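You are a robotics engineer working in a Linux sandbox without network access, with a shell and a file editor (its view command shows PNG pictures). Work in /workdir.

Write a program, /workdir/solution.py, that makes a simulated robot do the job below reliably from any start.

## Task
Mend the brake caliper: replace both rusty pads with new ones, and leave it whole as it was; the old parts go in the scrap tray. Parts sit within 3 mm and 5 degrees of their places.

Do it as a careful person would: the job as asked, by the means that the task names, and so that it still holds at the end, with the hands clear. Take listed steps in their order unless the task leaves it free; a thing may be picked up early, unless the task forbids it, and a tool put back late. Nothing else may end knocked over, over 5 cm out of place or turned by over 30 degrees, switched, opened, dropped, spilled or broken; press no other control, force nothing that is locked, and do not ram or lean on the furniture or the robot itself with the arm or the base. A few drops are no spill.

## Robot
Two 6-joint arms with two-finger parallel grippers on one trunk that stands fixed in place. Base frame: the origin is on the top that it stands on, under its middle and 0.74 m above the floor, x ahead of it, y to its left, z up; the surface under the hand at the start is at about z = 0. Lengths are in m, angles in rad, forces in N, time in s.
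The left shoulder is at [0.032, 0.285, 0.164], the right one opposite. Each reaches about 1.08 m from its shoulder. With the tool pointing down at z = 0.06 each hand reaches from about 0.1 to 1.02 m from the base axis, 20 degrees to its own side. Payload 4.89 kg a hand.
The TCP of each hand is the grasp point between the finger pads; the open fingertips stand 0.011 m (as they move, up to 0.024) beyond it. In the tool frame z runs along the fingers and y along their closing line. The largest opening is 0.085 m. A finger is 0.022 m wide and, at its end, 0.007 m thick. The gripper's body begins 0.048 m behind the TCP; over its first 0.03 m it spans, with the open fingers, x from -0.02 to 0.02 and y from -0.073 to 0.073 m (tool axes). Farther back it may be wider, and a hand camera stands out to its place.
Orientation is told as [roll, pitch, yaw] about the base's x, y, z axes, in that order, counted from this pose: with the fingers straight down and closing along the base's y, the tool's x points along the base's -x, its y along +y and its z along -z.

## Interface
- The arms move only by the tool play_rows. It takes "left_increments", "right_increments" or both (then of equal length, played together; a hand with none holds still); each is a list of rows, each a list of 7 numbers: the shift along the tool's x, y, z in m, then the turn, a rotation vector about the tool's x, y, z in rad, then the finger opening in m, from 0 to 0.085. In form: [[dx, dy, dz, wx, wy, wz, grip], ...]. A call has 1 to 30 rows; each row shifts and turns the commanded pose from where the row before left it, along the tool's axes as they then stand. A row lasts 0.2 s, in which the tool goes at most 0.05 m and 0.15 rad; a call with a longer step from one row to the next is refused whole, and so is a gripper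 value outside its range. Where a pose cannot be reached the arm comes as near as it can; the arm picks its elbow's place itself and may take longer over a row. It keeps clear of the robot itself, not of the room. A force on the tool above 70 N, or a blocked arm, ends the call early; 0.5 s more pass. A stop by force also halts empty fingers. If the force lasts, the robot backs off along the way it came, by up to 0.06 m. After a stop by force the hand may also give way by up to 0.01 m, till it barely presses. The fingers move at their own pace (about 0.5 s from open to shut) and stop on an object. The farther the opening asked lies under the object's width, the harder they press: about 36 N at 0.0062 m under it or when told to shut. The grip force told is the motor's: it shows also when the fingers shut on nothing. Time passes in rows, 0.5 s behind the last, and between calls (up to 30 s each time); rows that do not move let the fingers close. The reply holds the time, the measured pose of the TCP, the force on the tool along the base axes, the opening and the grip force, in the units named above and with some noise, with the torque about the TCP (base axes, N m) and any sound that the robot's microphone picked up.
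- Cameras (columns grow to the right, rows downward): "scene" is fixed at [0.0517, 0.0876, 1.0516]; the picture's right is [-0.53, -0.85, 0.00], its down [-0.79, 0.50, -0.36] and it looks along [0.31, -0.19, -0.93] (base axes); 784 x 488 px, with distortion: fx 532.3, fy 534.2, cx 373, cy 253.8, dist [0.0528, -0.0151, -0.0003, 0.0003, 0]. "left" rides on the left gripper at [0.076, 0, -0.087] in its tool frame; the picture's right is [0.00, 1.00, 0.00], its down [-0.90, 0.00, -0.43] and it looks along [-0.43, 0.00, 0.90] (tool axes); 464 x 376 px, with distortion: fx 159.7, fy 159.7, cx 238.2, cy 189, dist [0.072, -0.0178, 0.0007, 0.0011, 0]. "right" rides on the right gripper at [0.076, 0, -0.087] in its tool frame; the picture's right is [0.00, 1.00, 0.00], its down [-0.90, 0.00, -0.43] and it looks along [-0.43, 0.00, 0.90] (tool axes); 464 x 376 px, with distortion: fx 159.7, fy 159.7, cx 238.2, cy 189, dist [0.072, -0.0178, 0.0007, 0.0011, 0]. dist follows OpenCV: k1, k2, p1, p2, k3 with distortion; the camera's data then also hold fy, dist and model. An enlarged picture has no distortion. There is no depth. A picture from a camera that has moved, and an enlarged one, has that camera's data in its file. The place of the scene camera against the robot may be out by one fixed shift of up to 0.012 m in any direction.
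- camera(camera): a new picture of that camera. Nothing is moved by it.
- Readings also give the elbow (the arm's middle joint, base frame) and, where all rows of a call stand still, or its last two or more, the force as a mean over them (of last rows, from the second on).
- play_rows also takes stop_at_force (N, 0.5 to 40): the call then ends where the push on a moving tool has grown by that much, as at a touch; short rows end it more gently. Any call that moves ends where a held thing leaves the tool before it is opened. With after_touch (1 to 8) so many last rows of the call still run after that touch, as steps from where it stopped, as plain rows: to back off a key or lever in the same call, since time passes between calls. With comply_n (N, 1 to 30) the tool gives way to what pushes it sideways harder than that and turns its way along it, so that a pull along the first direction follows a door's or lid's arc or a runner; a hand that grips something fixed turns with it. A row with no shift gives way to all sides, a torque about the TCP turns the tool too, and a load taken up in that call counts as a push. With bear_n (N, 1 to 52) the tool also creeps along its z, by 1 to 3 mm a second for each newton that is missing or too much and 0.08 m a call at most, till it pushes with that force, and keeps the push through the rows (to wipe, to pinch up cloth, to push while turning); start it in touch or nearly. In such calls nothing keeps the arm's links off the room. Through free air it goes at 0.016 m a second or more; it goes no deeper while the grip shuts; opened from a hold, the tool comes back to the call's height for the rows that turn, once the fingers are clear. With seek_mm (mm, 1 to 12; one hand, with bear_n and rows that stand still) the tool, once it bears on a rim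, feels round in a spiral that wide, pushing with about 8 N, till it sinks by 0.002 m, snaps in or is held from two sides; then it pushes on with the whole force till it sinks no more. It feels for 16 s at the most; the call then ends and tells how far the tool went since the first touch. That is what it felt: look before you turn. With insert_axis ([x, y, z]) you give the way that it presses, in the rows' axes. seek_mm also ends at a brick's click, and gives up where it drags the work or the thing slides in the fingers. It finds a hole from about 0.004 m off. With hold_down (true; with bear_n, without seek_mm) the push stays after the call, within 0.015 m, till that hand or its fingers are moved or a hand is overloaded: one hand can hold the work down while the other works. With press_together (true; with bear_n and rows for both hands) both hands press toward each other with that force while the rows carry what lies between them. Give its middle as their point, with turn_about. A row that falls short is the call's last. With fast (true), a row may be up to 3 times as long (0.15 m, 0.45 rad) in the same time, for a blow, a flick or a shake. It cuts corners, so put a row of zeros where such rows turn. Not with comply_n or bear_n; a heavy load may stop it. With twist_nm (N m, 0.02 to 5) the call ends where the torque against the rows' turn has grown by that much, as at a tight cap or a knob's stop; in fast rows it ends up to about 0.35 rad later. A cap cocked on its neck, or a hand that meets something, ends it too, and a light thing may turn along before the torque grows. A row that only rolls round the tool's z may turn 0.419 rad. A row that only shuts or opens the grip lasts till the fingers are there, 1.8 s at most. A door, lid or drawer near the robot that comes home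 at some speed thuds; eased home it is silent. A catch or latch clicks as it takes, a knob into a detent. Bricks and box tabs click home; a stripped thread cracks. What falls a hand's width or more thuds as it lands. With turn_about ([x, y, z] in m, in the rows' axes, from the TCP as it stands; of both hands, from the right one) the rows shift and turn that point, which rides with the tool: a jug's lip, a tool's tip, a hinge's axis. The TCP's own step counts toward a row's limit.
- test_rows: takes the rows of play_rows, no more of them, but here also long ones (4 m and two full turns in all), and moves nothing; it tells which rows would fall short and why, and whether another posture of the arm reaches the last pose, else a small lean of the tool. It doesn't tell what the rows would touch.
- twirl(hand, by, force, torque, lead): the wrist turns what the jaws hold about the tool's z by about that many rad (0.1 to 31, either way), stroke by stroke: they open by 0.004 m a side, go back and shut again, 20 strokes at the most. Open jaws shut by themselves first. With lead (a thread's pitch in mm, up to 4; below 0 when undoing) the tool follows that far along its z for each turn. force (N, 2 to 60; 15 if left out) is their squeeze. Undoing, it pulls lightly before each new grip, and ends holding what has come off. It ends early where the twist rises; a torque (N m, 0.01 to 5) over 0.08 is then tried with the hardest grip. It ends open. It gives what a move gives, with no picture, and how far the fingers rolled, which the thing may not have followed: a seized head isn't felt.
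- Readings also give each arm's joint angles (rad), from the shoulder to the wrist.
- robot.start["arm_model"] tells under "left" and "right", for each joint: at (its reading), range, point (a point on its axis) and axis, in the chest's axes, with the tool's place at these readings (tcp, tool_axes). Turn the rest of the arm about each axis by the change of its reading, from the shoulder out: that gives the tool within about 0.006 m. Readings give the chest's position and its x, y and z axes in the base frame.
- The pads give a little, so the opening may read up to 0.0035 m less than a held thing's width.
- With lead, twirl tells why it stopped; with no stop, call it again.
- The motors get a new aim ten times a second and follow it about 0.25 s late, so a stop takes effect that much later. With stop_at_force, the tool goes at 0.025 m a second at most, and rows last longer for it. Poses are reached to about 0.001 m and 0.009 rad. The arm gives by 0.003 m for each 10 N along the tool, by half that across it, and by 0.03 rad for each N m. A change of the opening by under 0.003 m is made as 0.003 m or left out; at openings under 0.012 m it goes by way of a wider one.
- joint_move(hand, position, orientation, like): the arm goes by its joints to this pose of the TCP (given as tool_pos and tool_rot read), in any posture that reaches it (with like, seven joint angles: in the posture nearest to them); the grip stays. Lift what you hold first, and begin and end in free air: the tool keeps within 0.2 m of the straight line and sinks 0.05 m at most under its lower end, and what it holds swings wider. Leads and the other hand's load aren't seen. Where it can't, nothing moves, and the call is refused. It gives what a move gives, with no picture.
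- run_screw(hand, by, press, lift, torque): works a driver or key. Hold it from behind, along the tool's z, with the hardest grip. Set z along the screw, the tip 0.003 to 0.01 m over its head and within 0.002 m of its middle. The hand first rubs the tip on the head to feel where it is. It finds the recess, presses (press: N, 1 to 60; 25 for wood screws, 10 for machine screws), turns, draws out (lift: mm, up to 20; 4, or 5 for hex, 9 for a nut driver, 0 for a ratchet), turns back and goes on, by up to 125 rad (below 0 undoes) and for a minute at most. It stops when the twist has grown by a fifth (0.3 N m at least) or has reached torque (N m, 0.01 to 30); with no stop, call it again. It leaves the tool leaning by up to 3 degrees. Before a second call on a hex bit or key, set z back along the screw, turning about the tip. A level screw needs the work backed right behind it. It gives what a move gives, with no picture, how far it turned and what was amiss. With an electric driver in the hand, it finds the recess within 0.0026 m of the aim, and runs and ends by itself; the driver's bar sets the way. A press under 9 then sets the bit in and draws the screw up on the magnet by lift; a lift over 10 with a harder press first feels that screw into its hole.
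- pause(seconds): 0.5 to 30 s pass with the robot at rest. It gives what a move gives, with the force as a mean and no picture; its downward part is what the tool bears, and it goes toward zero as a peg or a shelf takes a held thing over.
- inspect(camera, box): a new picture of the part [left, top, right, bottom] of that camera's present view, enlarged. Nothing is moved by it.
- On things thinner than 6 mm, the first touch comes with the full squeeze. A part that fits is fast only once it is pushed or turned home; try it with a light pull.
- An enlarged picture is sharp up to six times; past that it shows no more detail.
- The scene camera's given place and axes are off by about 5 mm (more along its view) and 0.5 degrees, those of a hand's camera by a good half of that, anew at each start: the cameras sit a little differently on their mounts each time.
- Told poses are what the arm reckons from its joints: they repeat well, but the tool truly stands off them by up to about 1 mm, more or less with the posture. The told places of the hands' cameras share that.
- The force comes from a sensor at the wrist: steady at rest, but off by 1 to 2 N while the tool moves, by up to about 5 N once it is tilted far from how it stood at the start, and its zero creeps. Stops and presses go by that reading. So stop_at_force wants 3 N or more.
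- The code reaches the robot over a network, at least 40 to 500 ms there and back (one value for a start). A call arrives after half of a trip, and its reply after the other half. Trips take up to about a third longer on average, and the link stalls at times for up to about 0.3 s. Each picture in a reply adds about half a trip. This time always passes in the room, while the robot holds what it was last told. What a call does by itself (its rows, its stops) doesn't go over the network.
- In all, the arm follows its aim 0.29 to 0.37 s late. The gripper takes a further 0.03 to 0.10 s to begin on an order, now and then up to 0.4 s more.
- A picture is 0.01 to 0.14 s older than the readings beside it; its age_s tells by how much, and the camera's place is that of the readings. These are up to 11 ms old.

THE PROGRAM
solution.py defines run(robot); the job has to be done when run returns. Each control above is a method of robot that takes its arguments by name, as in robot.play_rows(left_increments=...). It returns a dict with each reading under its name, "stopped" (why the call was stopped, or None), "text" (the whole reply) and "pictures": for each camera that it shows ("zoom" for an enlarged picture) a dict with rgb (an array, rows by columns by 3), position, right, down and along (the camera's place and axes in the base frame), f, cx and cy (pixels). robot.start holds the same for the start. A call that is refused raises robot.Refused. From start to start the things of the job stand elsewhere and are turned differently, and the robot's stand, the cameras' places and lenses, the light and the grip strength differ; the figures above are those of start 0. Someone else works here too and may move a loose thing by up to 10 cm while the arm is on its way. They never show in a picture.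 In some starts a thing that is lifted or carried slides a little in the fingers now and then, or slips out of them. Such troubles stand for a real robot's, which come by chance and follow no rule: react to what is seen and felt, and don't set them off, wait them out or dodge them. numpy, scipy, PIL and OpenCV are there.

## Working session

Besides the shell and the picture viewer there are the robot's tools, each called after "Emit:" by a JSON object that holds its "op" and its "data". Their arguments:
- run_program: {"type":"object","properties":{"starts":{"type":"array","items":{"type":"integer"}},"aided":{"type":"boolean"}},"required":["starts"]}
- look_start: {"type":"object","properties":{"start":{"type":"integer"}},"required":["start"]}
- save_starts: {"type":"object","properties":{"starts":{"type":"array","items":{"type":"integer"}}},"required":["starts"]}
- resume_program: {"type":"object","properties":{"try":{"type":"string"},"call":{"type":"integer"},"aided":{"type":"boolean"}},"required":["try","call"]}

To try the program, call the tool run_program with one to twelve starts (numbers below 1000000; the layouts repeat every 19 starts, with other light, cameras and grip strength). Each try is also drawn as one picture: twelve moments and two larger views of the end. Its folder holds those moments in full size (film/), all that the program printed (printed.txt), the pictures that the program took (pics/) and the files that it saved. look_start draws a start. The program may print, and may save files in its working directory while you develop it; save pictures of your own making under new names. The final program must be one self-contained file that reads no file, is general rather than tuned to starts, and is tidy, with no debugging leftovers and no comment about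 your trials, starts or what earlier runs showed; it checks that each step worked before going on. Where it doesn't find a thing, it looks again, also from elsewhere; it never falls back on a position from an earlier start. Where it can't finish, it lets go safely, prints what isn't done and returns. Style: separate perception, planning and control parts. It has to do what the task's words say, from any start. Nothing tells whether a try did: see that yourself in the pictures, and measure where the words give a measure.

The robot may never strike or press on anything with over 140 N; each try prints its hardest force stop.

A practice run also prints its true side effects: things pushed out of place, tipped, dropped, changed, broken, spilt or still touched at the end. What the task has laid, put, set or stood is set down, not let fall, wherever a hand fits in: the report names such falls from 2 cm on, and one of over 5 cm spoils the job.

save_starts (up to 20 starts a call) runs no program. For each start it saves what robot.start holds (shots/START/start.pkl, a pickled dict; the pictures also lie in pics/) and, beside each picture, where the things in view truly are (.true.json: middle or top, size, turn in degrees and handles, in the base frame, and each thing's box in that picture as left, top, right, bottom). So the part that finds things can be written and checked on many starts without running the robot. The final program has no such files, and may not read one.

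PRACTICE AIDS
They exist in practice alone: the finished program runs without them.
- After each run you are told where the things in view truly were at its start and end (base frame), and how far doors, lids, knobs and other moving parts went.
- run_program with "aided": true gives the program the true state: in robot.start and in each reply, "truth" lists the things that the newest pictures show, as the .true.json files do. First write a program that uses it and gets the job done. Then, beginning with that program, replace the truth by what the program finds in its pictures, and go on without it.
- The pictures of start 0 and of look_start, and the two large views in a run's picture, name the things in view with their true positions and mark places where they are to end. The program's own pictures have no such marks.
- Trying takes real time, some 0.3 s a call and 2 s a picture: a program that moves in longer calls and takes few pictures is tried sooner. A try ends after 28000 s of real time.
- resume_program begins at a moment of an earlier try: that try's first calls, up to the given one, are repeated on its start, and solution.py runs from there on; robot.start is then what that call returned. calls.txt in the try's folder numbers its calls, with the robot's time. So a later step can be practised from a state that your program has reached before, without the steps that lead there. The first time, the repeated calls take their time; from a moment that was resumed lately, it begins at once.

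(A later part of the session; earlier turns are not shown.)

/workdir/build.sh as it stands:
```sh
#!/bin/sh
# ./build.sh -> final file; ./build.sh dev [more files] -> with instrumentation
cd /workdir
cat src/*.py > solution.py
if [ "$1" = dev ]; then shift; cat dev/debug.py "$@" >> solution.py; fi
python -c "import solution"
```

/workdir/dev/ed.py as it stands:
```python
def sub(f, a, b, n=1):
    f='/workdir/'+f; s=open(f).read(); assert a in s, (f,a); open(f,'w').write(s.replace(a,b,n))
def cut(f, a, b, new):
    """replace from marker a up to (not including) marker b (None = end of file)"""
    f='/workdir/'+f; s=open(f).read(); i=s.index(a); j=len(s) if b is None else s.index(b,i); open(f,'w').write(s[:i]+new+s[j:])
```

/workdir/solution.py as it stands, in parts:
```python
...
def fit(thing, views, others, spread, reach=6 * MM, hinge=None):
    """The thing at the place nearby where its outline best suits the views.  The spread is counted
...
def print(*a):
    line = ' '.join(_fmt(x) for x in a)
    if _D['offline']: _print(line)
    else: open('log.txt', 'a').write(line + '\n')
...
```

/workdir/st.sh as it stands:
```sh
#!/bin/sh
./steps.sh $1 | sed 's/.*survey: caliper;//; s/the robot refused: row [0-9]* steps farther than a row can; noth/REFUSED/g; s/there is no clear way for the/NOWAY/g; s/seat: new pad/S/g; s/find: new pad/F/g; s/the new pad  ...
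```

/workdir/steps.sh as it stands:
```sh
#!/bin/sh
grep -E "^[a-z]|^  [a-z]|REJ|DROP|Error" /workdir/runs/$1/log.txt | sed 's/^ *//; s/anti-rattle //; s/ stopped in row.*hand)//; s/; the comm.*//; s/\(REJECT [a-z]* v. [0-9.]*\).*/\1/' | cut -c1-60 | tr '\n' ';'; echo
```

```bash
cd /workdir && cat src/34_ways.py src/40_control.py src/45_crew.py
```

```text
def between(a, b, share, sign):
    """The tool pose that share of the way from a to b, going the way round that the wrist can."""
    blend = (1 - share) * lean_and_twist(a, sign) + share * lean_and_twist(b, sign)
    return pose((1 - share) * a[:3, 3] + share * b[:3, 3],
                turn(blend[:3], 1) @ turn(Z, blend[3] - EASY_YAW * sign) @ DOWN)


def extent(a, b, sign):
    """The length and the turn of that way, reckoned from the part of it that turns most."""
    poses = [between(a, b, share, sign) for share in np.linspace(0, 1, 7)]
    return 6 * np.max([apart(*pair) for pair in zip(poses, poses[1:])], axis=0)


def viewpoint(target, distance, yaw, tilt=0):
    """The tool pose whose camera sees the target from that far, in line with the fingers."""
    rotation = turn(Z, yaw) @ turn(Y, -tilt) @ DOWN
    return pose(target - rotation @ (CAMERA[:3, 3] + distance * Z), rotation)


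def inboard(tool):
    """The nearest pose that doesn't swing the arm's shoulder out over the bench."""
    return shifted(tool, (np.clip(tool[1, 3], -INBOARD, INBOARD) - tool[1, 3]) * Y)


def sidestep(skin, tool, obstacles, sign):
    """A free pose beside the tool's for a second view, if possible toward the arm's own side."""
    side = unit(tool[:3, 1] * (1, 1, 0))
    side *= np.sign(side @ ((0.3, 0.25 * sign, 0) - tool[:3, 3])) or 1
    options = [shifted(tool, 0.07 * way + rise * Z)
               for way in (side, -side, X) for rise in np.arange(0, ABOVE_ALL, 0.02)]
    options.sort(key=lambda option: cramp(option, sign))
    return next((option for option in options if gap(apply(option, skin), obstacles) > 0.012), tool)


def stations(hint):
    """Spots of the bench to look down on, one after the other, for a thing that is missing."""
    first = np.r_[np.clip(hint[:2], (0.2, -0.45), (0.5, 0.45)), 0]
    grid = [np.array([x, y, 0]) for x in (0.22, 0.42) for y in np.arange(-0.44, 0.45, 0.22)]
    return [first] + sorted(grid, key=lambda spot: np.linalg.norm(spot - first))


def route(skin, start, goal, obstacles, other_hand, sign):
    """The two corners of the lowest way on which the skin (points in the tool's frame) keeps
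    well clear, or else of a high one on which it just does; None if there is neither."""
    def sweep(a, b):
        distance, degrees = extent(a, b, sign)
        return (apply(between(a, b, share, sign), skin)
                for share in np.linspace(0, 1, int(distance / 0.02 + degrees / 12) + 2))

    if gap(apply(goal, skin), obstacles) < -MM:
        return None
    heights = np.arange(min(start[2, 3], goal[2, 3]), 0.6, 0.02)
    for height, margin in [*itertools.product(heights, [0.015]), (0.4, 0.001)]:
        rise, fall = (shifted(end, max(height - end[2, 3], 0) * Z) for end in (start, goal))
        if all(gap(points, [*obstacles, other_hand]) > margin for points in sweep(rise, fall)):
            ends = np.vstack([*sweep(start, rise), *sweep(fall, goal)])
            return (rise, fall) if other_hand.distance(ends).min() > 0.005 else None
    return None


# ==========================================================================================
# Control: moving one arm, and both without getting in each other's way
# ==========================================================================================

EMPTY = 0.9 * MM   # fingers that shut this far hold nothing
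# Where to try, one after the other, for a way in (mm from where it should be).
ASIDES = [(0, 0), (1, 0), (-1, 0), (0, 1.6), (0, -1.6), (2, 0), (-2, 0), (0, 3), (0, -3)]


class Setback(Exception):
    """A step went wrong in a way that another look and another try may put right."""


@contextlib.contextmanager
def tolerating_setbacks():
    try:
        yield
    except Setback as setback:
        print(f'  {setback}')


class Arm:
    """One arm with its gripper and camera.  aim is the pose that was last commanded."""

    def __init__(self, robot, side, readings):
        self.robot, self.side, self.readings = robot, side, readings
        self.sign = 1 if side == 'left' else -1
        self.lens = Lens()
        self.role = 'work'
        self.gripping = False
        self.opening = min(self.width, WIDEST)
        self.aim = self.pose

    @property
    def pose(self):
        rotation = Rotation.from_euler('xyz', self.readings[f'{self.side}_tool_rot'])
        return pose(self.readings[f'{self.side}_tool_pos'], rotation.as_matrix() @ DOWN)

    @property
    def force(self):
        return np.array(self.readings[f'{self.side}_contact_force'])

    @property
    def width(self):
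        return self.readings[f'{self.side}_gripper_width']

    @property
    def hand(self):
        return hand(self.width, self.pose)

    def increments(self, poses):
        """The rows that lead through the poses.  Each makes up for the rounding of the last."""
        rows, reached = [], self.aim
        for goal in poses:
            step = inverse(reached) @ goal
            row = np.r_[step[:3, 3].round(4), rotvec(step[:3, :3]).round(3)]
            rows.append([*row.tolist(), float(self.opening)])
            reached = reached @ nudge(row)
        return {f'{self.side}_increments': rows}

    def call(self, control, **arguments):
        try:
            return getattr(self.robot, control)(**arguments)
        except self.robot.Refused as refusal:
            raise Setback(f'the robot refused: {refusal}') from refusal

    def play(self, poses, **options):
        """Run through the poses, a row for each.  Returns False if a touch ended the move."""
        for first in range(0, len(poses), 30):
            part = poses[first:first + 30]
            reply = self.call('play_rows', **self.increments(part), **options)
            self.readings.update(reply)
            self.aim = self.pose if reply['stopped'] else part[-1]
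            if reply['stopped'] and 'as much as was asked' not in reply['stopped']:
                raise Setback(f'the {self.side} arm {reply["stopped"]}')
            if self.gripping and self.width < EMPTY:
                self.gripping = False
                raise Setback(f'the {self.side} hand has lost what it held')
            if reply['stopped']:
                return False
        return True

    def reaches(self, goals):
        """Whether the arm could come down from above to one of these poses after the other."""
        goals = [shifted(goal, rise * Z) for goal in goals
                 for rise in (max(ABOVE_ALL + 0.025 - goal[2, 3], 0), 0)]
        poses = [between(a, b, share, self.sign)
                 for a, b in zip([self.aim, *goals], goals) for share in (0.5, 1)]
        return 'short' not in self.call('test_rows', **self.increments(poses))['text']

    def fly(self, corners):
        """Go through free air from corner to corner, easing in and out."""
        poses = []
        for a, b in zip([self.aim, *corners], corners):
            distance, degrees = extent(a, b, self.sign)
            count = int(np.ceil(max(distance / 0.022, degrees / 5, np.sqrt(distance / 0.006))))
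            shares = (1 - np.cos(np.linspace(0, np.pi, count + 1)[1:])) / 2
            poses += [between(a, b, share, self.sign) for share in shares]
        self.play(poses + corners[-1:])
        distance, degrees = apart(self.pose, corners[-1])
        if distance > 4 * MM or degrees > 1:
            with tolerating_setbacks():
                self.stay()
        self.aim = self.pose
        if distance > 0.012 or degrees > 4:
            raise Setback(f'the {self.side} arm did not get where it was sent')

    def stay(self):
        """Command the very pose that the arm has, in place of one that it did not reach."""
        position, orientation, joints = (list(self.readings[f'{self.side}_{name}'])
                                         for name in ('tool_pos', 'tool_rot', 'joint angles'))
        self.readings.update(self.call('joint_move', hand=self.side, position=position,
                                       orientation=orientation, like=joints))

    def slide(self, goal, pace=4 * MM, touch=None):
        """Go slowly along a line, pace a row.  Returns False at a touch of that force."""
        distance, degrees = apart(self.aim, goal)
        count = int(np.ceil(max(distance / pace, degrees / 2, 1)))
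        poses = [between(self.aim, goal, (k + 1) / count, self.sign) for k in range(count)]
        return self.play(poses + [goal], **({'stop_at_force': touch} if touch else {}))

    def settle(self, goal):
        """Bring the tool exactly to a goal close by, in free air."""
        for _ in range(3):
            distance, degrees = apart(self.pose, goal)
            self.aim = self.pose
            if distance < 0.45 * MM and degrees < 0.3:
                return
            self.slide(goal)

    def feel_way(self, goal, axes):
        """Go to the goal against the last of the axes; after a touch, try again a little aside
        along the other two.  Returns whether the tool got there."""
        out = axes[:, 2]
        for aside in ASIDES:
            trial = shifted(goal, axes[:, :2] @ aside * MM)
            if any(aside):
                short = (self.pose - goal)[:3, 3] @ out
                self.slide(shifted(self.aim, 3 * MM * out))
                self.settle(shifted(trial, (short + 3 * MM) * out))
            if self.slide(trial, 1.5 * MM, touch=5):
                return True
        return False

    def haul(self, goal):
        """Bring the tool to the goal against a steady drag, under which the arm gives.  It stops
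        where the drag grows so much that the held caliper would be dragged along."""
        for stroke, most in [(0.012, 28)] + 3 * [(0.1, 25)]:
            lack = (goal - self.pose)[:3, 3]
            way, length = unit(lack), min(np.linalg.norm(lack), stroke)
            touch = float(np.clip(most + self.force @ way, 6, 30))
            if length < 0.9 * MM or not self.slide(shifted(self.aim, length * way), touch=touch):
                return

    def wriggle(self, frame, goal):
        """Go slowly along the frame's x as far as the goal, rocking about it to ease a tight fit."""
        tool, length = inverse(frame) @ self.aim, (goal - self.aim)[:3, 3] @ frame[:3, 0]
        rocks = int(abs(length) / (1.2 * MM)) + 1
        self.play([frame @ pose(way * X, turn(X, 10 - 2.5 * abs(row % 8 - 4))) @ tool
                   for row, way in enumerate(np.linspace(0, length, 8 * rocks + 1))])

    def centre_in_play(self, way):
        """Feel how far the held thing lets the tool go along a line, and stay halfway."""
        self.ease()
        start, ends = self.aim, []
        for side in (1, -1):
            self.slide(shifted(start, 7 * MM * side * way), MM, touch=6)
            ends.append((self.pose - start)[:3, 3] @ way)
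            self.slide(start)
        self.slide(shifted(start, np.clip(np.mean(ends), -2.5 * MM, 2.5 * MM) * way), MM)

    def set_opening(self, opening):
        self.opening, self.gripping = opening, False
        self.play([self.aim] * 3)
        self.gripping = opening == 0 and self.width > EMPTY

    def ease(self, force=(0, 0, 0)):
        """Give way, while in contact, till the tool feels that force and no other."""
        for _ in range(4):
            excess = self.force - force
            if np.linalg.norm(excess) < 2.5:
                return
            self.slide(shifted(self.aim, excess * 0.18 * MM), 2 * MM)

    def hold_down(self, force):
        """Press straight down on what the fingertips touch, and keep the push."""
        self.ease(force * Z)
        self.play([self.aim] * 4, bear_n=force, hold_down=True,
                  insert_axis=(-self.aim[2, :3]).tolist())

    def photograph(self, points):
        """An enlarged picture that takes in the points."""
        whole = self.robot.start['pictures'][self.side]
        size = np.array(whole['rgb'].shape[1::-1])
        local = apply(inverse(self.pose @ CAMERA), points)
        flat = local[:, :2] / np.maximum(local[:, 2:], 0.02)
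        bend = 1 + whole['dist'][0] * np.minimum(np.sum(flat ** 2, axis=1, keepdims=True), 1)
        pixels = np.clip(flat * bend * whole['f'] + [whole['cx'], whole['cy']], 0, size)
        half = size / 2 * np.clip(1.2 * max(np.ptp(pixels, axis=0) / size), 1 / 6, 1)
        middle = np.clip((pixels.min(0) + pixels.max(0)) / 2, half, size - half)
        window = np.r_[middle - half, middle + half].round().astype(int).tolist()
        return self.call('inspect', camera=self.side, box=window)['pictures']['zoom']


class Crew:
    """Both arms.  One works while the other rests, watches, holds the caliper or offers a part."""

    def __init__(self, robot, bench):
        readings = dict(robot.start)
        self.left, self.right = Arm(robot, 'left', readings), Arm(robot, 'right', readings)
        self.arms = (self.left, self.right)
        self.bench = bench

    def other(self, arm):
        return self.right if arm is self.left else self.left

    def load(self, arm):
        return next(iter(self.bench.held_by(arm)), None)

    def skin(self, arm):
        """Points on the hand and on its load, which may have slid, in the tool's frame."""
        patches, load = [hand(max(arm.width, arm.opening)).shape.skin], self.load(arm)
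        if load is not None:
            patches += [apply(load.place, load.shape.skin) + slip * Z for slip in (0, 0.012)]
        return np.vstack(patches)

    def make_way(self, arm, goal):
        """Send the other arm to rest, unless it has a part to play and isn't in the way."""
        other = self.other(arm)
        trespass = other.sign * (goal[1, 3] - self.bench.caliper.pose[1, 3]) > 0.11
        if other.role == 'work' or (trespass and other.role != 'offer'):
            self.rest(other)

    def travel(self, arm, goal, opening=None, role='work'):
        """Bring the arm, with what it holds, clear of everything to the goal."""
        if role in ('work', 'hold'):
            self.make_way(arm, goal)
        if arm.role == 'hold':
            arm.slide(shifted(arm.aim, 0.03 * Z))
            arm.slide(arm.aim @ pose(-0.07 * Z), 0.01)
            arm.aim = arm.pose
        arm.role = 'work'
        if opening is not None and self.load(arm) is None:
            arm.opening = opening
        distance, degrees = apart(arm.aim, goal)
        if distance > 3 * MM or degrees > 1:
            self.cross(arm, goal, from_above=distance > 0.1)
        arm.role = role

    def cross(self, arm, goal, from_above):
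        """Go up, across and down.  Low over the bench, the hand feels its way."""
        skin = self.skin(arm)
        low = max(ABOVE_ALL - apply(goal, skin)[:, 2].min(), 0)
        corners = route(skin, arm.aim, shifted(goal, low * from_above * Z),
                        self.bench.obstacles(arm), self.other(arm).hand, arm.sign)
        if corners is None:
            arm.slide(pose(arm.aim[:3, 3] + 0.04 * Z, upright(arm.aim, arm.sign)), touch=7)
            raise Setback(f'there is no clear way for the {arm.side} arm')
        descent = min(low, (corners[1] - goal)[2, 3])
        arm.fly([*corners, shifted(goal, descent * Z)])
        if descent > MM and not arm.slide(goal, 5 * MM, touch=7):
            arm.slide(shifted(goal, descent * Z))
            self.bench.doubt(self.bench.supports)
            raise Setback(f'the {arm.side} hand met something on its way down')

    def rest(self, arm):
        """Take the arm up and out of the way, to its own side."""
        if arm.role != 'rest':
            goal = pose((0.6, INBOARD * arm.sign, 0.38), upright(arm.aim, arm.sign))
            self.travel(arm, goal, role='rest')

    def scout(self, spot):
        """The arm on the spot's side, once the other has been sent to rest."""
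        arm = self.left if spot[1] > 0.02 else self.right
        self.rest(self.other(arm))
        return arm

    def post_watch(self, arm):
        """Have the arm's camera look at the top of the caliper from the side."""
        caliper = self.bench.caliper.pose
        goal = viewpoint(apply(caliper, 0.15 * Z), 0.31,
                         heading(caliper[:3, 0]) - 115 * arm.sign, 60)
        if arm.role != 'watch' or apart(arm.pose, goal)[0] > 0.015:
            self.travel(arm, goal, 0.0, 'watch')

    def hold_caliper(self, pin_seat):
        """Have the left hand press the caliper onto the bench, nearly in line with a pin."""
        arm, caliper = self.left, self.bench.caliper.pose
        tips = apply(caliper, (0.044, 0.06 if pin_seat[1, 3] > 0 else -0.008, 0.12))
        rotation = caliper[:3, :3] @ turn(Z, -90) @ turn(Y, -45) @ DOWN
        goal = pose(tips, rotation) @ pose(-fingertip(0) * Z)
        if arm.role == 'hold' and arm.force[2] > 30 and apart(arm.pose, goal)[0] < 0.02:
            return
        self.travel(arm, shifted(goal, 0.04 * Z), 0.0, 'hold')
        if not arm.slide(shifted(goal, 4 * MM * Z), touch=5):
            raise Setback('the left hand met something above the caliper')
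        if arm.slide(shifted(goal, -8 * MM * Z), MM, touch=4):
            raise Setback('the left hand did not meet the caliper')
        arm.hold_down(45)
        if arm.force[2] < 30:
            raise Setback('the left hand has no hold on the caliper')
```

```bash
cd /workdir && cat src/50_lookout.py src/55_handler.py
```

```text
# ==========================================================================================
# The job: looking for the things, and the steps of the repair
# ==========================================================================================

OVERVIEW_HEIGHT = 0.45


def ball(centre, radius):
    return centre + radius * np.vstack([np.eye(3), -np.eye(3)])


def pin_place(head, axis):
    """The place of a pin with its head there, pointing along the axis, and with its y level."""
    side = unit(np.cross(Z, axis))
    return pose(head, np.c_[unit(axis), side, np.cross(unit(axis), side)])


def strayings(part, bench):
    """Where the part may have got unnoticed: the part at some such places, how far it may be from
    them, and the frame in which that is counted."""
    if part.shape is not PIN:
        places = [shifted(part.pose, slip * MM * Z) for slip in range(-24, 25, 3)]
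    else:
        places = [part.pose @ pose(slip * MM * X, turn(Y, droop))
                  for slip in range(-20, 21, 4) for droop in range(-6, 13, 3)]
    spread, hinge = FREE, None
    if bench.in_hand(part):
        spread, hinge = PINCHED, part.support.pose
    elif part.shape is PIN and bench.boss_of(part) is not None:
        spread, hinge = HINGED, bench.caliper.pose @ bench.boss_of(part) @ BOSS
        places = [hinge @ pose(rotation=turn(Y, -droop)) @ pose(-out * MM * X) @ inverse(BOSS)
                  for out in range(0, 85, 4) for droop in range(0, 1 + out // 5, 3)]
    return [part.at(place) for place in places], spread, hinge


def swings(part):
    """The held part as it may have swung and slid between the fingers, short of turning over."""
    pivot, slips = part.support.pose @ pose(0.012 * Z), (-0.011, 0, 0.011)
    return [part.at(pivot @ pose((x, 0, z), turn(Y, swing)) @ inverse(pivot) @ part.pose)
            for swing, x, z in itertools.product(range(-96, 97, 8), slips, slips)]


def landings(part, bench):
    """The part at places where it may have come down without tumbling."""
    places = [shifted(part.pose, -fall * Z) for fall in np.arange(0, part.foot + 0.005, 0.005)]
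    outward = -X if part.shape is PIN else Z
    places += [bench.caliper.pose @ seat @ pose(out * MM * outward)
               for seat in SEATS[part.shape] for out in range(0, 90, 5)]
    return [part.at(place) for place in places + [bench.stand.pose @ slot for slot in STAND_SLOTS]]


def attitudes(shape):
    """Rotations that cover the ways in which a part may lie."""
    if shape is PIN:
        return [turn(Z, yaw) @ turn(Y, tip) for yaw in range(0, 360, 5)
                for tip in (-60, -30, -10, 2, 15, 35, 60)]
    tips = (0, 115, 180) if shape is PLATE else (-90, 0, 90)
    at_rest = [turn(Z, yaw) @ turn(Y, tip) for yaw in range(0, 360, 10) for tip in tips]
    return at_rest + list(Rotation.random(400, random_state=0).as_matrix())


class Lookout:
    """Keeps what is known about the bench up to date, with the cameras on the hands."""

    def __init__(self, bench, crew):
        self.bench, self.crew = bench, crew

    def view(self, arm, points):
        screens = [each.hand for each in self.crew.arms] + [Thing(TRUNK, pose())]
        strays = [part.shape.paint for part in self.bench.parts if part in self.bench.missing]
        return View(arm.photograph(points), arm.lens, screens, strays)

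    def view_from(self, arm, tool, points):
        self.crew.travel(arm, tool)
        return self.view(arm, points)

    def whole(self, thing):
        return together(thing, self.bench.held_by(thing))

    def calibrate(self, arm):
        """Learn how the arm's camera sits on its mount, from views all round the caliper."""
        caliper, sign = self.bench.caliper, arm.sign
        self.inspect(caliper, arm)
        top = apply(caliper.pose, 0.1 * Z)
        tools = [shifted(viewpoint(top, 0.22, 0), aside * sign * Y) for aside in (-0.04, 0.11)]
        tools += [viewpoint(top, 0.3, -70 * sign, 30), viewpoint(top, 0.2, -160 * sign)]
        views = [self.view_from(arm, tool, ball(top, 0.08)) for tool in tools]
        others = self.bench.known(caliper)
        found = fit_with_mount(self.whole(caliper), views, others)
        if min(edge_share(found, [view], others) for view in views) < 0.45:
            arm.lens.mount = np.zeros(6)
            raise Setback('the views of the caliper do not agree')
        self.bench.record(caliper, found.pose)

    # ----- things whose place is roughly known -----

    def inspect(self, thing, arm):
        """Go and check the thing from above."""
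        yaw = eased_yaw(arm.aim, arm.sign)
        self.check(thing, arm, inboard(viewpoint(thing.centre, 0.2 + thing.shape.radius, yaw)))

    def check(self, thing, arm, tool, landmark=None):
        """Look from the tool pose, and correct the places of the thing and of what it rests on,
        or of a landmark.  A part is seen a second time: by the other hand if that is at the
        caliper, else from a step aside."""
        bench, helper = self.bench, self.crew.other(arm)
        if not bench.in_hand(thing):
            landmark = thing if thing in bench.supports else thing.support
        helped = landmark is bench.caliper and (
            helper.role == 'watch' or (helper.role == 'hold' and thing.support is arm))
        tools = [tool]
        if not helped and thing is not landmark:
            obstacles = [*bench.obstacles(arm), helper.hand]
            aside = sidestep(self.crew.skin(arm), tool, obstacles, arm.sign)
            tools = [tool, aside] if tool is arm.aim else [aside, tool]
        points = np.vstack([apply(guess.pose, guess.shape.points)
                            for guess in strayings(thing, bench)[0]])
        if landmark is not None:
            body = landmark.shape.points
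            points = np.vstack([points, apply(landmark.pose, body[body[:, 2] > 0.02])])
        views = [self.view_from(arm, each, points) for each in tools]
        if landmark is not None:
            self.follow_support(landmark, views)
        if thing is landmark:
            return
        if helped:
            views.append(self.view(helper, points))
            align(views[-1], self.whole(landmark), bench.known(landmark))
        self.follow_part(thing, views)

    def follow_support(self, support, views):
        whole = self.whole(support)
        evidence = Evidence(whole.shape, views, self.bench.known(support), support.centre, 0)
        self.note(support, evidence.best([whole, evidence.centred(whole, LEVEL)], LEVEL))

    def follow_part(self, part, views):
        """Find the part near its place.  A slight change of tilt is put down to the pictures."""
        bench = self.bench
        guesses, spread, hinge = strayings(part, bench)
        centres = np.array([guess.centre for guess in guesses])
        evidence = Evidence(part.shape, views, bench.known(part), centres.mean(0),
                            np.ptp(centres, axis=0).max() / 2)
        if bench.in_hand(part):
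            found = evidence.best(guesses + swings(part), spread, hinge, FELT_LIKENESS)
        else:
            found = evidence.best(guesses, spread, hinge)
        if found and part.shape is not PIN and angle(found.pose[2, :3], part.pose[2, :3]) < 2.5:
            untilted = part.at(shifted(part.pose, found.centre - part.centre))
            found = evidence.best([untilted], np.minimum(spread, UNTILTED), hinge) or found
        self.note(part, found)

    def note(self, thing, found):
        """Move the thing to where it was found; if it wasn't, it is missing."""
        bench = self.bench
        if found is None:
            if not bench.in_hand(thing):
                bench.lose(thing)
            raise Setback(f'the {thing.shape.name} is not where it was expected')
        place = found.pose
        if thing.shape is PIN:
            place = pin_place(place[:3, 3], place[:3, 0])
            if bench.drawn(found) < PIN_THREADED:
                place = bench.caliper.pose @ bench.boss_of(found) @ pose(-bench.drawn(found) * X)
        if bench.in_hand(thing):
            thing.place = inverse(thing.support.pose) @ place
        else:
            bench.record(thing, place)

    # ----- things that are missing -----

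    def find(self, thing):
        """Search the bench for a thing, beginning where it was last known to be."""
        recognise = self.recognise_part if thing in self.bench.parts else self.recognise_support
        for station in stations(thing.centre):
            with tolerating_setbacks():
                arm = self.crew.scout(station)
                tool = inboard(viewpoint(station, OVERVIEW_HEIGHT, 0))
                found = recognise(thing, arm, self.view_from(arm, tool, ball(station, 0.17)))
                if found is not None:
                    self.note(thing, found)
                    return
        raise Setback(f'the {thing.shape.name} is nowhere to be seen')

    def recognise_support(self, support, arm, overview):
        """The caliper, the stand or the tray as the overview and a closer look show it; or None."""
        whole, others = self.whole(support), self.bench.known(support)
        if support.shape is TRAY:
            rims = rectangles(overview, (0.165, 0.205), 0.028, others, 3)
            guesses = [whole.at(grounded(TRAY, rim, 0)) for rim in rims]
            return Evidence(TRAY, [overview], others, None, 0).best(guesses, LEVEL)
        for spot in unexplained_spots(support.shape, overview, others)[:4]:
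            spot = overview.on_level(overview.project(spot), 1.5 * support.shape.middle[2])
            view = self.view(arm, ball(spot, support.shape.radius + 0.02))
            evidence = Evidence(whole.shape, [view], others, spot, 0.02)
            guesses = [evidence.centred(whole.at(pose(spot * (1, 1, 0), turn(Z, yaw))), LEVEL)
                       for yaw in range(-90, 90, 5)]
            found = evidence.best(guesses, LEVEL)
            if found is not None:
                return found
        return None

    def recognise_part(self, part, _, overview):
        """The part, if views from three sides show it where the overview has its paint; or None."""
        spots = [spot for spot in unexplained_spots(part.shape, overview, self.bench.known(part))
                 if 0.03 < spot[0] < self.bench.far_end() + 0.15]
        for spot in sorted(spots, key=lambda spot: np.linalg.norm((spot - part.centre)[:2]))[:3]:
            arm = self.crew.scout(spot)
            above = viewpoint(np.maximum(spot, (0.2, -1, 0)), OVERVIEW_HEIGHT - 0.06 - spot[2], 0)
            views = [self.view_from(arm, inboard(shifted(above, offset)),
                                    ball(spot, part.shape.radius + 0.03))
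                     for offset in (0.15 * Y, 0.1 * X, -0.15 * Y)]
            found = self.pinpoint(part, views, spot)
            if found is not None:
                return found
        return None

    def pinpoint(self, part, views, spot):
        """The part as the views show it near the spot, lying in any way; or None."""
        shape = part.shape
        evidence = Evidence(shape, views, self.bench.known(part), spot, 0.04)
        guesses = [part.at(pose(spot - rotation @ shape.middle, rotation))
                   for rotation in attitudes(shape)]
        rough = evidence.best(evidence.sifted(guesses) + landings(part, self.bench), FREE, least=0)
        return evidence.best([rough, *evidence.twins(rough)], FREE)


class Handler:
    """Takes parts up, passes them from hand to hand, and leaves them again."""

    def __init__(self, bench, crew, lookout):
        self.bench, self.crew, self.lookout = bench, crew, lookout
        self.failures = collections.Counter()

    def fetch(self, part, goals, arms):
        """Get the part into one of the arms' hands, the first if it can, so that it can go to
        one of the goals.  Returns the arm and that goal."""
        for _ in range(4):
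            plan = next(self.direct_plans(part, goals, arms), None)
            if plan is not None:
                arm, grasp, goal = plan
                self.take(arm, part, grasp)
                return arm, goal
            plan = next(self.relay_plans(part, goals, arms[0]), None)
            if plan is None:
                break
            self.hand_over(part, *plan)
        self.failures.clear()
        if not self.bench.in_hand(part):
            self.bench.lose(part)
            self.drag_out(part)
        raise Setback(f'no hand could take the {part.shape.name} to its place')

    def holds(self, arm, part):
        """The grasps with which the arm has the part or could take it, best first."""
        if part.support is arm:
            return [Grasp(inverse(part.place), arm.width, min(arm.width + 0.012, WIDEST), 0)]
        if self.bench.in_hand(part):
            return []
        self.crew.make_way(arm, part.pose)
        grasps = [grasp._replace(cost=grasp.cost + 2.5 * self.failures[part, arm]
                                 + self.failures[part, grasp.pose.tobytes()] ** 2)
                  for grasp in grasps_of(part.shape)]
        return takings(part, grasps, self.bench.obstacles(part), arm.sign)

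    def direct_plans(self, part, goals, arms):
        """Ways for one arm alone, best first: the arm, its grasp and the goal."""
        for arm in arms:
            pairs = leavings(self.holds(arm, part), goals, self.bench.obstacles(part), arm.sign)
            for grasp, goal in itertools.islice(pairs, 20):
                if arm.reaches([part.pose @ grasp.pose, goal.pose @ grasp.pose]):
                    yield arm, grasp, goal

    def relay_plans(self, part, goals, last_arm):
        """Ways to hand the part over: the giver, its grasp, its pose for the offer, and the
        taker's grasp."""
        pairs = leavings(grasps_of(part.shape), goals, self.bench.obstacles(part),
                         last_arm.sign)
        lasts = [grasp for grasp, _ in itertools.islice(pairs, 4)]
        arms = sorted((self.crew.other(last_arm), last_arm),
                      key=lambda arm: -arm.sign * part.centre[1] > ACROSS)
        for giver, taker in itertools.permutations(arms):
            pairs = relays(part.shape, self.holds(giver, part)[:12], lasts)
            for first, second in itertools.islice(pairs, 8):
                grasps = (first, second) if giver is self.crew.left else (second, first)
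                place = meeting_place(part.shape, *grasps)
                if (giver.reaches([part.pose @ first.pose, place @ first.pose])
                        and taker.reaches([shifted(place, 0.1 * taker.sign * Y) @ second.pose])):
                    yield giver, first, place @ first.pose, second

    def hand_over(self, part, giver, first, offer, second):
        """Take the part with one hand, offer it in the air, and take it over with the other."""
        taker = self.crew.other(giver)
        self.crew.rest(taker)
        self.take(giver, part, first)
        self.crew.travel(giver, offer, role='offer')
        try:
            self.grip(taker, part, second)
            giver.set_opening(first.opening)
            giver.slide(giver.aim @ pose(-HOVER * Z))
        finally:
            giver.role = 'work'
        self.crew.rest(giver)

    def drag_out(self, part):
        """Bear on a hemmed-in part with the fingertips, and drag it into the open."""
        arm, away = self.crew.scout(part.centre), pose(-ABOVE_ALL * Z)
        for tool, shift in itertools.islice(draggings(part, self.bench.obstacles(), arm.sign), 10):
            if arm.reaches([tool, shifted(tool, shift)]):
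                self.crew.travel(arm, tool @ away, 0.0)
                if (arm.slide(tool @ pose(-0.015 * Z), touch=5)
                        and not arm.slide(shifted(tool, -0.02 * Z), 1.5 * MM, touch=4)):
                    arm.slide(shifted(arm.aim, -3 * MM * Z), MM)
                    arm.slide(shifted(arm.aim, shift), touch=25)
                arm.slide(arm.aim @ away, 0.01)
                return

    def take(self, arm, part, grasp):
        """Grip and lift the part.  A setback counts against the arm and against the grasp."""
        if part.support is arm:
            return
        try:
            self.grip(arm, part, grasp)
            self.lift(arm, part)
        except Setback:
            self.failures.update([(part, arm), (part, grasp.pose.tobytes())])
            raise
        self.failures.clear()

    def grip(self, arm, part, grasp):
        """Come to the part, look at it once more, and shut the fingers on it."""
        hover = pose(-HOVER * Z)
        arm.opening = grasp.opening
        self.lookout.check(part, arm, part.pose @ grasp.pose @ hover)
        goal = part.pose @ grasp.pose
        distance, degrees = apart(arm.aim, goal @ hover)
        if distance > 0.025 or degrees > 20:
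            raise Setback(f'the {part.shape.name} has moved too far for the grasp that was planned')
        arm.slide(goal @ hover)
        if arm.slide(goal @ pose(-5 * MM * Z), touch=5):
            arm.settle(goal @ pose(-5 * MM * Z))
            arm.slide(goal, MM, touch=4)
        if apart(arm.pose, goal)[0] < 3 * MM:
            arm.set_opening(0.0)
            if arm.gripping and abs(arm.width - grasp.width) < 3.5 * MM:
                part.place, part.support = inverse(grasp.pose), arm
                return
            arm.set_opening(grasp.opening)
        arm.slide(goal @ hover)
        raise Setback(f'the fingers did not get hold of the {part.shape.name}')

    def lift(self, arm, part):
        """Raise the part straight up till it is clear of what it stood in."""
        skin, others = apply(part.pose, part.shape.skin), self.bench.known(arm)
        rise = next((rise for rise in np.arange(0.02, ABOVE_ALL, 0.01)
                     if gap(skin + rise * Z, others) > 0.012), ABOVE_ALL)
        start = arm.aim
        if not arm.slide(shifted(start, rise * Z), touch=12):
            arm.slide(start, touch=20)
            self.let_go(arm, part)
            self.bench.doubt([part, *self.bench.pins])
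            raise Setback(f'the {part.shape.name} is caught')

    def set_down(self, arm, part, goal):
        """Carry the part to the goal, lower it till it bears, and leave it there."""
        tool = goal.pose @ inverse(part.place)
        self.crew.travel(arm, shifted(tool, 0.035 * Z))
        arm.slide(shifted(tool, -7 * MM * Z), 1.5 * MM, touch=4)
        self.let_go(arm, part, goal.rest)

    def lower(self, part):
        """Lower a held part straight down onto whatever is there, and leave it."""
        arm = part.support
        arm.slide(shifted(arm.aim, -part.foot * Z), touch=4)
        self.let_go(arm, part)

    def take_stock(self, arm, part):
        """A part that the fingers no longer feel has fallen, and is missing."""
        arm.set_opening(0.0)
        if not arm.gripping:
            self.bench.fallen.add(part)
            self.bench.lose(part)

    def leave(self, arm, part, rest=None):
        """Let go of the part, and see where it has stayed."""
        self.let_go(arm, part, rest)
        self.lookout.check(part, arm, arm.aim)

    def let_go(self, arm, part, rest=None):
        """Open the fingers and draw them away.  The part stays, or comes to rest as told."""
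        self.bench.record(part, part.pose if rest is None else rest)
        arm.gripping = False
        arm.ease()
        arm.set_opening(release(arm.aim, arm.width))
        arm.slide(arm.aim @ pose(-HOVER * Z), 5 * MM)
```

```bash
cd /workdir && cat src/60_job.py
```

```text
class Job:
    """The steps of the repair.  Each checks its own result, and raises Setback if it fails."""

    TRIES = 12     # of each step
    PATIENCE = 3   # after so many setbacks in a row, a step is begun afresh

    def __init__(self, robot):
        self.bench = Bench()
        self.crew = Crew(robot, self.bench)
        self.lookout = Lookout(self.bench, self.crew)
        self.handler = Handler(self.bench, self.crew, self.lookout)
        self.uncalibrated = [self.crew.left, self.crew.right]
        self.tries = collections.Counter()

    def mend(self):
        """Do step after step till a last look finds nothing left to do; False if tries run out."""
        steps = {'find': self.lookout.find, 'survey': self.survey, 'draw': self.draw,
                 'lay aside': self.lay_aside, 'scrap': self.scrap, 'seat': self.seat,
                 'insert': self.insert, 'push home': self.push_home, 'review': self.review}
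        setbacks = 0
        while True:
            action, thing = next_step(self.bench) or ('review', self.bench.caliper)
            if self.uncalibrated and action != 'find':
                action, thing = 'survey', self.bench.caliper
            self.tries[action, thing] += 1
            if self.tries[action, thing] > self.TRIES:
                return False
            if action != 'find':
                self.bench.fallen.discard(thing)
            print(f'{action}: {thing.shape.name}')
            setbacks = 0 if self.attempt(steps[action], thing) else setbacks + 1
            if action == 'review' and not setbacks and not self.bench.undone():
                return True
            if setbacks and setbacks % self.PATIENCE == 0:
                self.begin_afresh(thing)

    def attempt(self, step, subject):
        """Do the step, then feel what the hands still hold.  Returns whether the step went well."""
        done = False
        with tolerating_setbacks():
            step(subject)
            done = True
        for part in filter(self.bench.in_hand, self.bench.parts):
            with tolerating_setbacks():
                self.handler.take_stock(part.support, part)
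        return done

    def begin_afresh(self, thing):
        """Clear the hands; a thing that lies on the bench is then to be looked for anew."""
        self.clear_hands()
        if thing.support is None:
            self.bench.lose(thing)

    def clear_hands(self):
        """Lay down what a hand still holds, and take both hands clear."""
        for step in (self.lay_aside, self.lay_aside, self.handler.lower):
            for part in filter(self.bench.in_hand, self.bench.parts):
                self.attempt(step, part)
        for arm in self.crew.arms[::-1] * 2:
            self.attempt(self.crew.rest, arm)

    def survey(self, _):
        """Measure the caliper, and with it the mounts of the cameras on the hands."""
        while self.uncalibrated:
            self.lookout.calibrate(self.uncalibrated[0])
            self.uncalibrated.pop(0)

    def review(self, _):
        """Look once more at every part."""
        for pad in self.bench.rusty_pads:
            self.lookout.inspect(pad, self.crew.left)
        self.look_over_caliper()

    def look_over_caliper(self):
        """See with both cameras where each part in the caliper sits."""
        bench, crew = self.bench, self.crew
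        crew.post_watch(crew.left)
        self.lookout.inspect(bench.caliper, crew.right)
        for part in bench.held_by(bench.caliper):
            self.lookout.check(part, crew.right, crew.right.aim)

    # ----- the plate and the pads -----

    def lay_aside(self, part):
        """Put the part on the bench."""
        crew = self.crew
        crew.rest(crew.left)
        arm, goal = self.handler.fetch(part, bench_goals(self.bench, part), [crew.right, crew.left])
        self.handler.set_down(arm, part, goal)
        self.lookout.check(part, arm, arm.aim)

    def scrap(self, pad):
        """Lay the pad in the tray, as that stands when the hand has got there."""
        arm, _ = self.handler.fetch(pad, tray_goals(self.bench, pad), self.crew.arms)
        self.lookout.inspect(self.bench.tray, arm)
        arm, goal = self.handler.fetch(pad, tray_goals(self.bench, pad), self.crew.arms)
        self.handler.set_down(arm, pad, goal)
        self.lookout.inspect(pad, arm)

    def present(self, part, arms):
        """Bring the part before a free seat, and see how it lies in the fingers.  Returns the arm
        and the seat's pose."""
        caliper = self.bench.caliper
        before = caliper.pose
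        arm, goal = self.handler.fetch(part, seat_goals(self.bench, part), arms)
        seat, first = inverse(before) @ goal.rest, way_in(part.shape)[0]
        self.crew.travel(arm, caliper.pose @ seat @ first @ inverse(part.place))
        if part.shape is not PIN:
            self.crew.post_watch(self.crew.other(arm))
        held = part.place
        self.lookout.check(part, arm, arm.aim, caliper)
        slip, swing = apart(inverse(held), inverse(part.place))
        if slip > 8 * MM or swing > 10:
            raise Setback(f'the {part.shape.name} has shifted in the fingers')
        arm.settle(caliper.pose @ seat @ first @ inverse(part.place))
        return arm, caliper.pose @ seat

    def seat(self, part):
        """Put a new pad or the plate into the caliper."""
        arm, seat = self.present(part, [self.crew.right, self.crew.left])
        self.feed(arm, part, seat)
        arm.slide(shifted(arm.aim, (seat - part.pose)[2, 3] * Z - 0.01 * Z), 1.5 * MM, touch=7)
        self.handler.leave(arm, part, seat)

    def feed(self, arm, part, seat):
        """Lead the part along its way in.  Where it runs against something, try a little to the
        side; if that is no use, take it out again."""
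        tools = [seat @ place @ inverse(part.place) for place in way_in(part.shape)]
        axes = seat[:3, :3] @ turn(Y, -90 * (part.shape is PIN))
        for index, tool in enumerate(tools[1:]):
            if not arm.feel_way(tool, axes):
                for passed in tools[index::-1]:
                    arm.slide(passed, touch=15)
                raise Setback(f'the {part.shape.name} does not go in')

    # ----- the pins -----

    def draw(self, pin):
        """Pull the pin back till it is clear of the pads, and leave it in its boss.  A pin that
        is too tight for a plain pull is rocked out till the fingers can get before its head."""
        if self.bench.drawn(pin) > PIN_NECK:
            self.shove_pin(pin, PIN_FORK, PIN_DRAWN)
            return
        with self.pinching(pin) as (arm, seat):
            if self.tries['draw', pin] > 1:
                arm.wriggle(seat, seat @ pose(-(PIN_NECK + 0.012) * X) @ inverse(pin.place))
            else:
                arm.haul(seat @ pose(-PIN_DRAWN * X) @ inverse(pin.place))

    def insert(self, pin):
        """Put a pin that has come out back into a boss."""
        arms = [self.crew.right]
        _, goal = self.handler.fetch(pin, seat_goals(self.bench, pin), arms)
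        self.crew.hold_caliper(inverse(self.bench.caliper.pose) @ goal.rest)
        arm, seat = self.present(pin, arms)
        self.feed(arm, pin, seat)
        with tolerating_setbacks():
            arm.haul(seat @ pose((0.008 - PIN_DRAWN) * X) @ inverse(pin.place))
        self.handler.leave(arm, pin, levelled(pin, seat))

    def push_home(self, pin):
        """Thread the pin through the pads, and press its head against the boss.  If a plain push
        hasn't done it, the pin is rocked in."""
        rocking = self.tries['push home', pin] % 2 == 0
        if self.bench.drawn(pin) > PIN_THREADED:
            self.thread(pin, rocking)
        if rocking or self.bench.drawn(pin) < PIN_GUIDED:
            self.shove_pin(pin, PIN_PRESS, -1.2 * MM)
        if not self.bench.is_done(pin):
            self.look_over_caliper()
            raise Setback('the pin has not gone home')

    def thread(self, pin, rocking):
        """Lead the pin by its head through the near pad, centre it, and lead it on."""
        with self.pinching(pin) as (arm, seat):
            advance = functools.partial(arm.wriggle, seat) if rocking else arm.haul
            advance(seat @ pose(-PIN_GUIDED * X) @ inverse(pin.place))
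            if arm.width < PIN_GRASP.width - 3 * MM:
                raise Setback('the fingers have slid off the head of the pin')
            arm.centre_in_play(Z)
            rest = stand_out(pin, seat) - (8 if rocking else 2) * MM
            advance(shifted(arm.pose, rest * seat[:3, 0]))

    def secure(self, pin):
        """Have the caliper held for work on a pin in its boss.  Returns that boss's seat."""
        boss = self.bench.boss_of(pin)
        if boss is None:
            raise Setback('the pin is not in its boss')
        self.crew.hold_caliper(boss)
        return boss

    @contextlib.contextmanager
    def pinching(self, pin):
        """Hold the pin level in a boss for a while; gives the arm and the seat's pose.  The head
        may slip through the fingers meanwhile, so a look tells how far the pin has gone."""
        arm, boss = self.crew.right, self.secure(pin)
        if pin.support is not arm:
            self.handler.grip(arm, pin, PIN_GRASP)
        seat = self.bench.caliper.pose @ boss
        with tolerating_setbacks():
            arm.slide(levelled(pin, seat) @ inverse(pin.place), 2 * MM)
            yield arm, seat
        self.handler.leave(arm, pin, levelled(pin, seat))

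    def shove_pin(self, pin, fingers, out):
        """Bear on the pin's head with the side of the fingers till it stands out so far."""
        arm, seat = self.crew.right, self.bench.caliper.pose @ self.secure(pin)
        onward = np.sign(stand_out(pin, seat) - out) * seat[:3, 0]
        contact = pose(pin.pose[:3, 3], seat[:3, :3]) @ fingers.pose
        beside = shifted(contact, -4 * MM * onward)
        self.crew.travel(arm, shifted(beside, HOVER * Z), fingers.opening)
        if arm.slide(beside, touch=5):
            arm.set_opening(fingers.width)
            arm.slide(shifted(contact, 3 * MM * onward), 2 * MM)
            arm.slide(shifted(levelled(pin, seat) @ fingers.pose, 4 * MM * onward), 2 * MM)
            arm.haul(seat @ pose(-out * X) @ fingers.pose)
            arm.slide(shifted(arm.pose, -4 * MM * onward))
            arm.set_opening(fingers.opening)
        arm.slide(shifted(arm.aim, HOVER * Z), 6 * MM)
        self.lookout.check(pin, arm, arm.aim)


def run(robot):
    """Mend the caliper, take the hands clear, and say how it stands."""
    job = Job(robot)
    mended = job.mend()
    job.clear_hands()
    for part in job.bench.undone():
        print(f'Not done: one {part.shape.name} is not in its place.')
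    print('The caliper is mended.' if mended else 'The job could not be finished and checked.')
```

```bash
cd /workdir && PYTHONPATH=dev:$PYTHONPATH python - <<'E'
from ed import sub
sub('src/40_control.py','"""Go slowly along the frame\'s x as far as the goal, rocking about it to ease a tight fit."""','"""Go slowly along the frame\'s x up to the goal, rocking about it to ease a tight fit."""')
E
awk 'length>100 {print FILENAME": "FNR": "length}' src/*.py; cat dev/x_weak.py; echo ------; cat dev/x_drop.py; echo -----; cat dev/x_flip.py; ./build.sh; python -m pyflakes solution.py 2>&1 | head; python - <<'E'
import ast,re,collections
src=open('/workdir/solution.py').read()
t=ast.parse(src)
names=set()
for n in ast.walk(t):
    if isinstance(n,(ast.FunctionDef,ast.ClassDef)): names.add(n.name)
for n in t.body:
    if isinstance(n,ast.Assign):
        for tg in n.targets:
            for x in ast.walk(tg):
                if isinstance(x,ast.Name): names.add(x.id)
use=collections.Counter()
for n in ast.walk(t):
    if isinstance(n,ast.Name) and isinstance(n.ctx,ast.Load): use[n.id]+=1
    if isinstance(n,ast.Attribute): use[n.attr]+=1
print([n for n in names if not use[n]])
E
```

```text
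@_wrap(Handler, 'grip')
def _(old, s, arm, part, grasp):
    old(s, arm, part, grasp)
    if part.shape is PIN:
        arm.opening = 0.02; arm.play([arm.aim] * 3)
        arm.opening = 0.0078; arm.play([arm.aim] * 6); _p('weak', arm.readings['right_grip_force'])
@_wrap(Arm, 'play')
def _(old, s, *a, **k):
    r = old(s, *a, **k)
    if s.gripping and s.opening == 0.0078 and s.width < 0.0085: s.gripping = False; raise Setback('weak lost')
    return r
------
_DROPS = {'anti-rattle plate': 1, 'rusty pad': 1, 'new pad': 1, 'pin': 1}
@_wrap(Arm, 'fly')
def _(old, s, corners):
    load = _D['job'].crew.load(s)
    if load is not None and load.shape is not PIN and _DROPS.get(load.shape.name) and apart(s.aim, corners[-1])[0] > 0.12:
        _DROPS[load.shape.name] -= 1
        share = np.random.default_rng(int(_D['clock'] * 10)).uniform(0.15, 0.8)
        old(s, [corners[0], between(corners[0], corners[1], share, s.sign)])
        _p('DROP', load.shape.name, share); s.opening = s.width + 0.012; s.play([s.aim] * 3); s.opening = 0.0
        raise Setback('dropped')
    old(s, corners)
@_wrap(Handler, 'leave')
def _(old, s, arm, part, rest=None):
    if part.shape is PIN and _DROPS.get('pin'):
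        _DROPS['pin'] -= 1; _p('DROP pin')
        arm.slide(shifted(arm.aim, -0.02 * X))
    old(s, arm, part, rest)
-----
_F = dict(flip=1, drop=1, first=None)
@_wrap(Handler, 'lift')
def _(old, s, arm, part):
    old(s, arm, part)
    if part.shape is NEW_PAD and _F['flip']:
        _F['flip'] = 0; _F['first'] = part; part.place = part.place @ pose(rotation=turn(Z, 180)); _p('DROP flipped belief')
@_wrap(Arm, 'fly')
def _(old, s, corners):
    load = _D['job'].crew.load(s)
    if load is not None and load.shape is NEW_PAD and load is not _F['first'] and _F['drop'] and apart(s.aim, corners[-1])[0] > 0.12:
        _F['drop'] = 0
        share = np.random.default_rng(int(_D['clock'] * 10)).uniform(0.15, 0.8)
        old(s, [corners[0], between(corners[0], corners[1], share, s.sign)])
        _p('DROP', load.shape.name, share); s.opening = s.width + 0.012; s.play([s.aim] * 3); s.opening = 0.0
        raise Setback('dropped')
    old(s, corners)
python3.13: No module named pyflakes
['__init__']
```

```bash
cd /workdir && ./build.sh dev dev/x_weak.py && echo built
```

```text
built
```

Emit:
{"op": "run_program", "data": {"starts": [602], "aided": true}}

```text
start 602: the program ran to its end; ended at 2021 s after 818 calls; force stops 0; side effects: none; picture: runs/046_start602/film.png
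truly, at the start (base frame, m): new blue pad middle [0.308, -0.295, 0.054], turned -113.0 degrees; new blue pad middle [0.254, -0.272, 0.054], turned 67.0 degrees; anti-rattle plate middle [0.33, -0.06, 0.123], turned -90.0 degrees; retaining pin middle [0.324, -0.034, 0.119], turned -90.0 degrees; retaining pin middle [0.324, -0.086, 0.119], turned -90.0 degrees; rusty pad middle [0.353, -0.06, 0.096], turned -90.0 degrees; rusty pad middle [0.307, -0.06, 0.096], turned 90.0 degrees; scrap tray inside top [0.315, 0.195, 0.004], turned -90.0 degrees; leaflet middle [0.556, -0.068, 0.133], turned -87.0 degrees; four-piston caliper middle [0.33, -0.06, 0.065], turned -90.0 degrees; scrap tray middle [0.315, 0.195, 0.014], turned -90.0 degrees
truly, at the end (base frame, m): new blue pad middle [0.352, -0.06, 0.096], turned -90.0 degrees; new blue pad middle [0.316, -0.06, 0.096], turned 90.0 degrees; anti-rattle plate middle [0.334, -0.06, 0.123], turned -90.0 degrees; retaining pin middle [0.328, -0.034, 0.12], turned -90.0 degrees; retaining pin middle [0.328, -0.086, 0.12], turned -90.0 degrees; rusty pad middle [0.286, 0.227, 0.008], turned 0.0 degrees; rusty pad middle [0.346, 0.163, 0.008], turned -180.0 degrees; scrap tray inside top [0.315, 0.195, 0.004], turned -90.0 degrees; leaflet middle [0.556, -0.068, 0.133], turned -87.0 degrees
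the right arm stopped in row 4 (right hand): the held thing  | the right arm stopped in row 25 (right hand): the held thing | the right arm stopped in row 14 (right hand): the held thing | the right arm stopped in row 12 (right hand): the held thing | the right arm stopped in row 7 (right hand): the held thing  | The caliper is mended.
```

```bash
cd /workdir && ./st.sh 046_start602 | cut -c1-200 | head -60; ./build.sh && cp solution.py bak/s047_final.py && rm -rf bak/src_047 && cp -r src bak/src_047 && grep -n "_wrap\|open(\|pickle" solution.py
```

```text
draw: pin;SLIP;draw: pin;SLIP;draw: pin;SLIP;draw: pin;SLIP;draw: pin;SLIP;draw: pin;draw: pin;draw: pin;draw: pin;SLIP;draw: pin;SLIP;draw: pin;SLIP;draw: pin;draw: pin;draw: pin;lay aside: plate;scr
```

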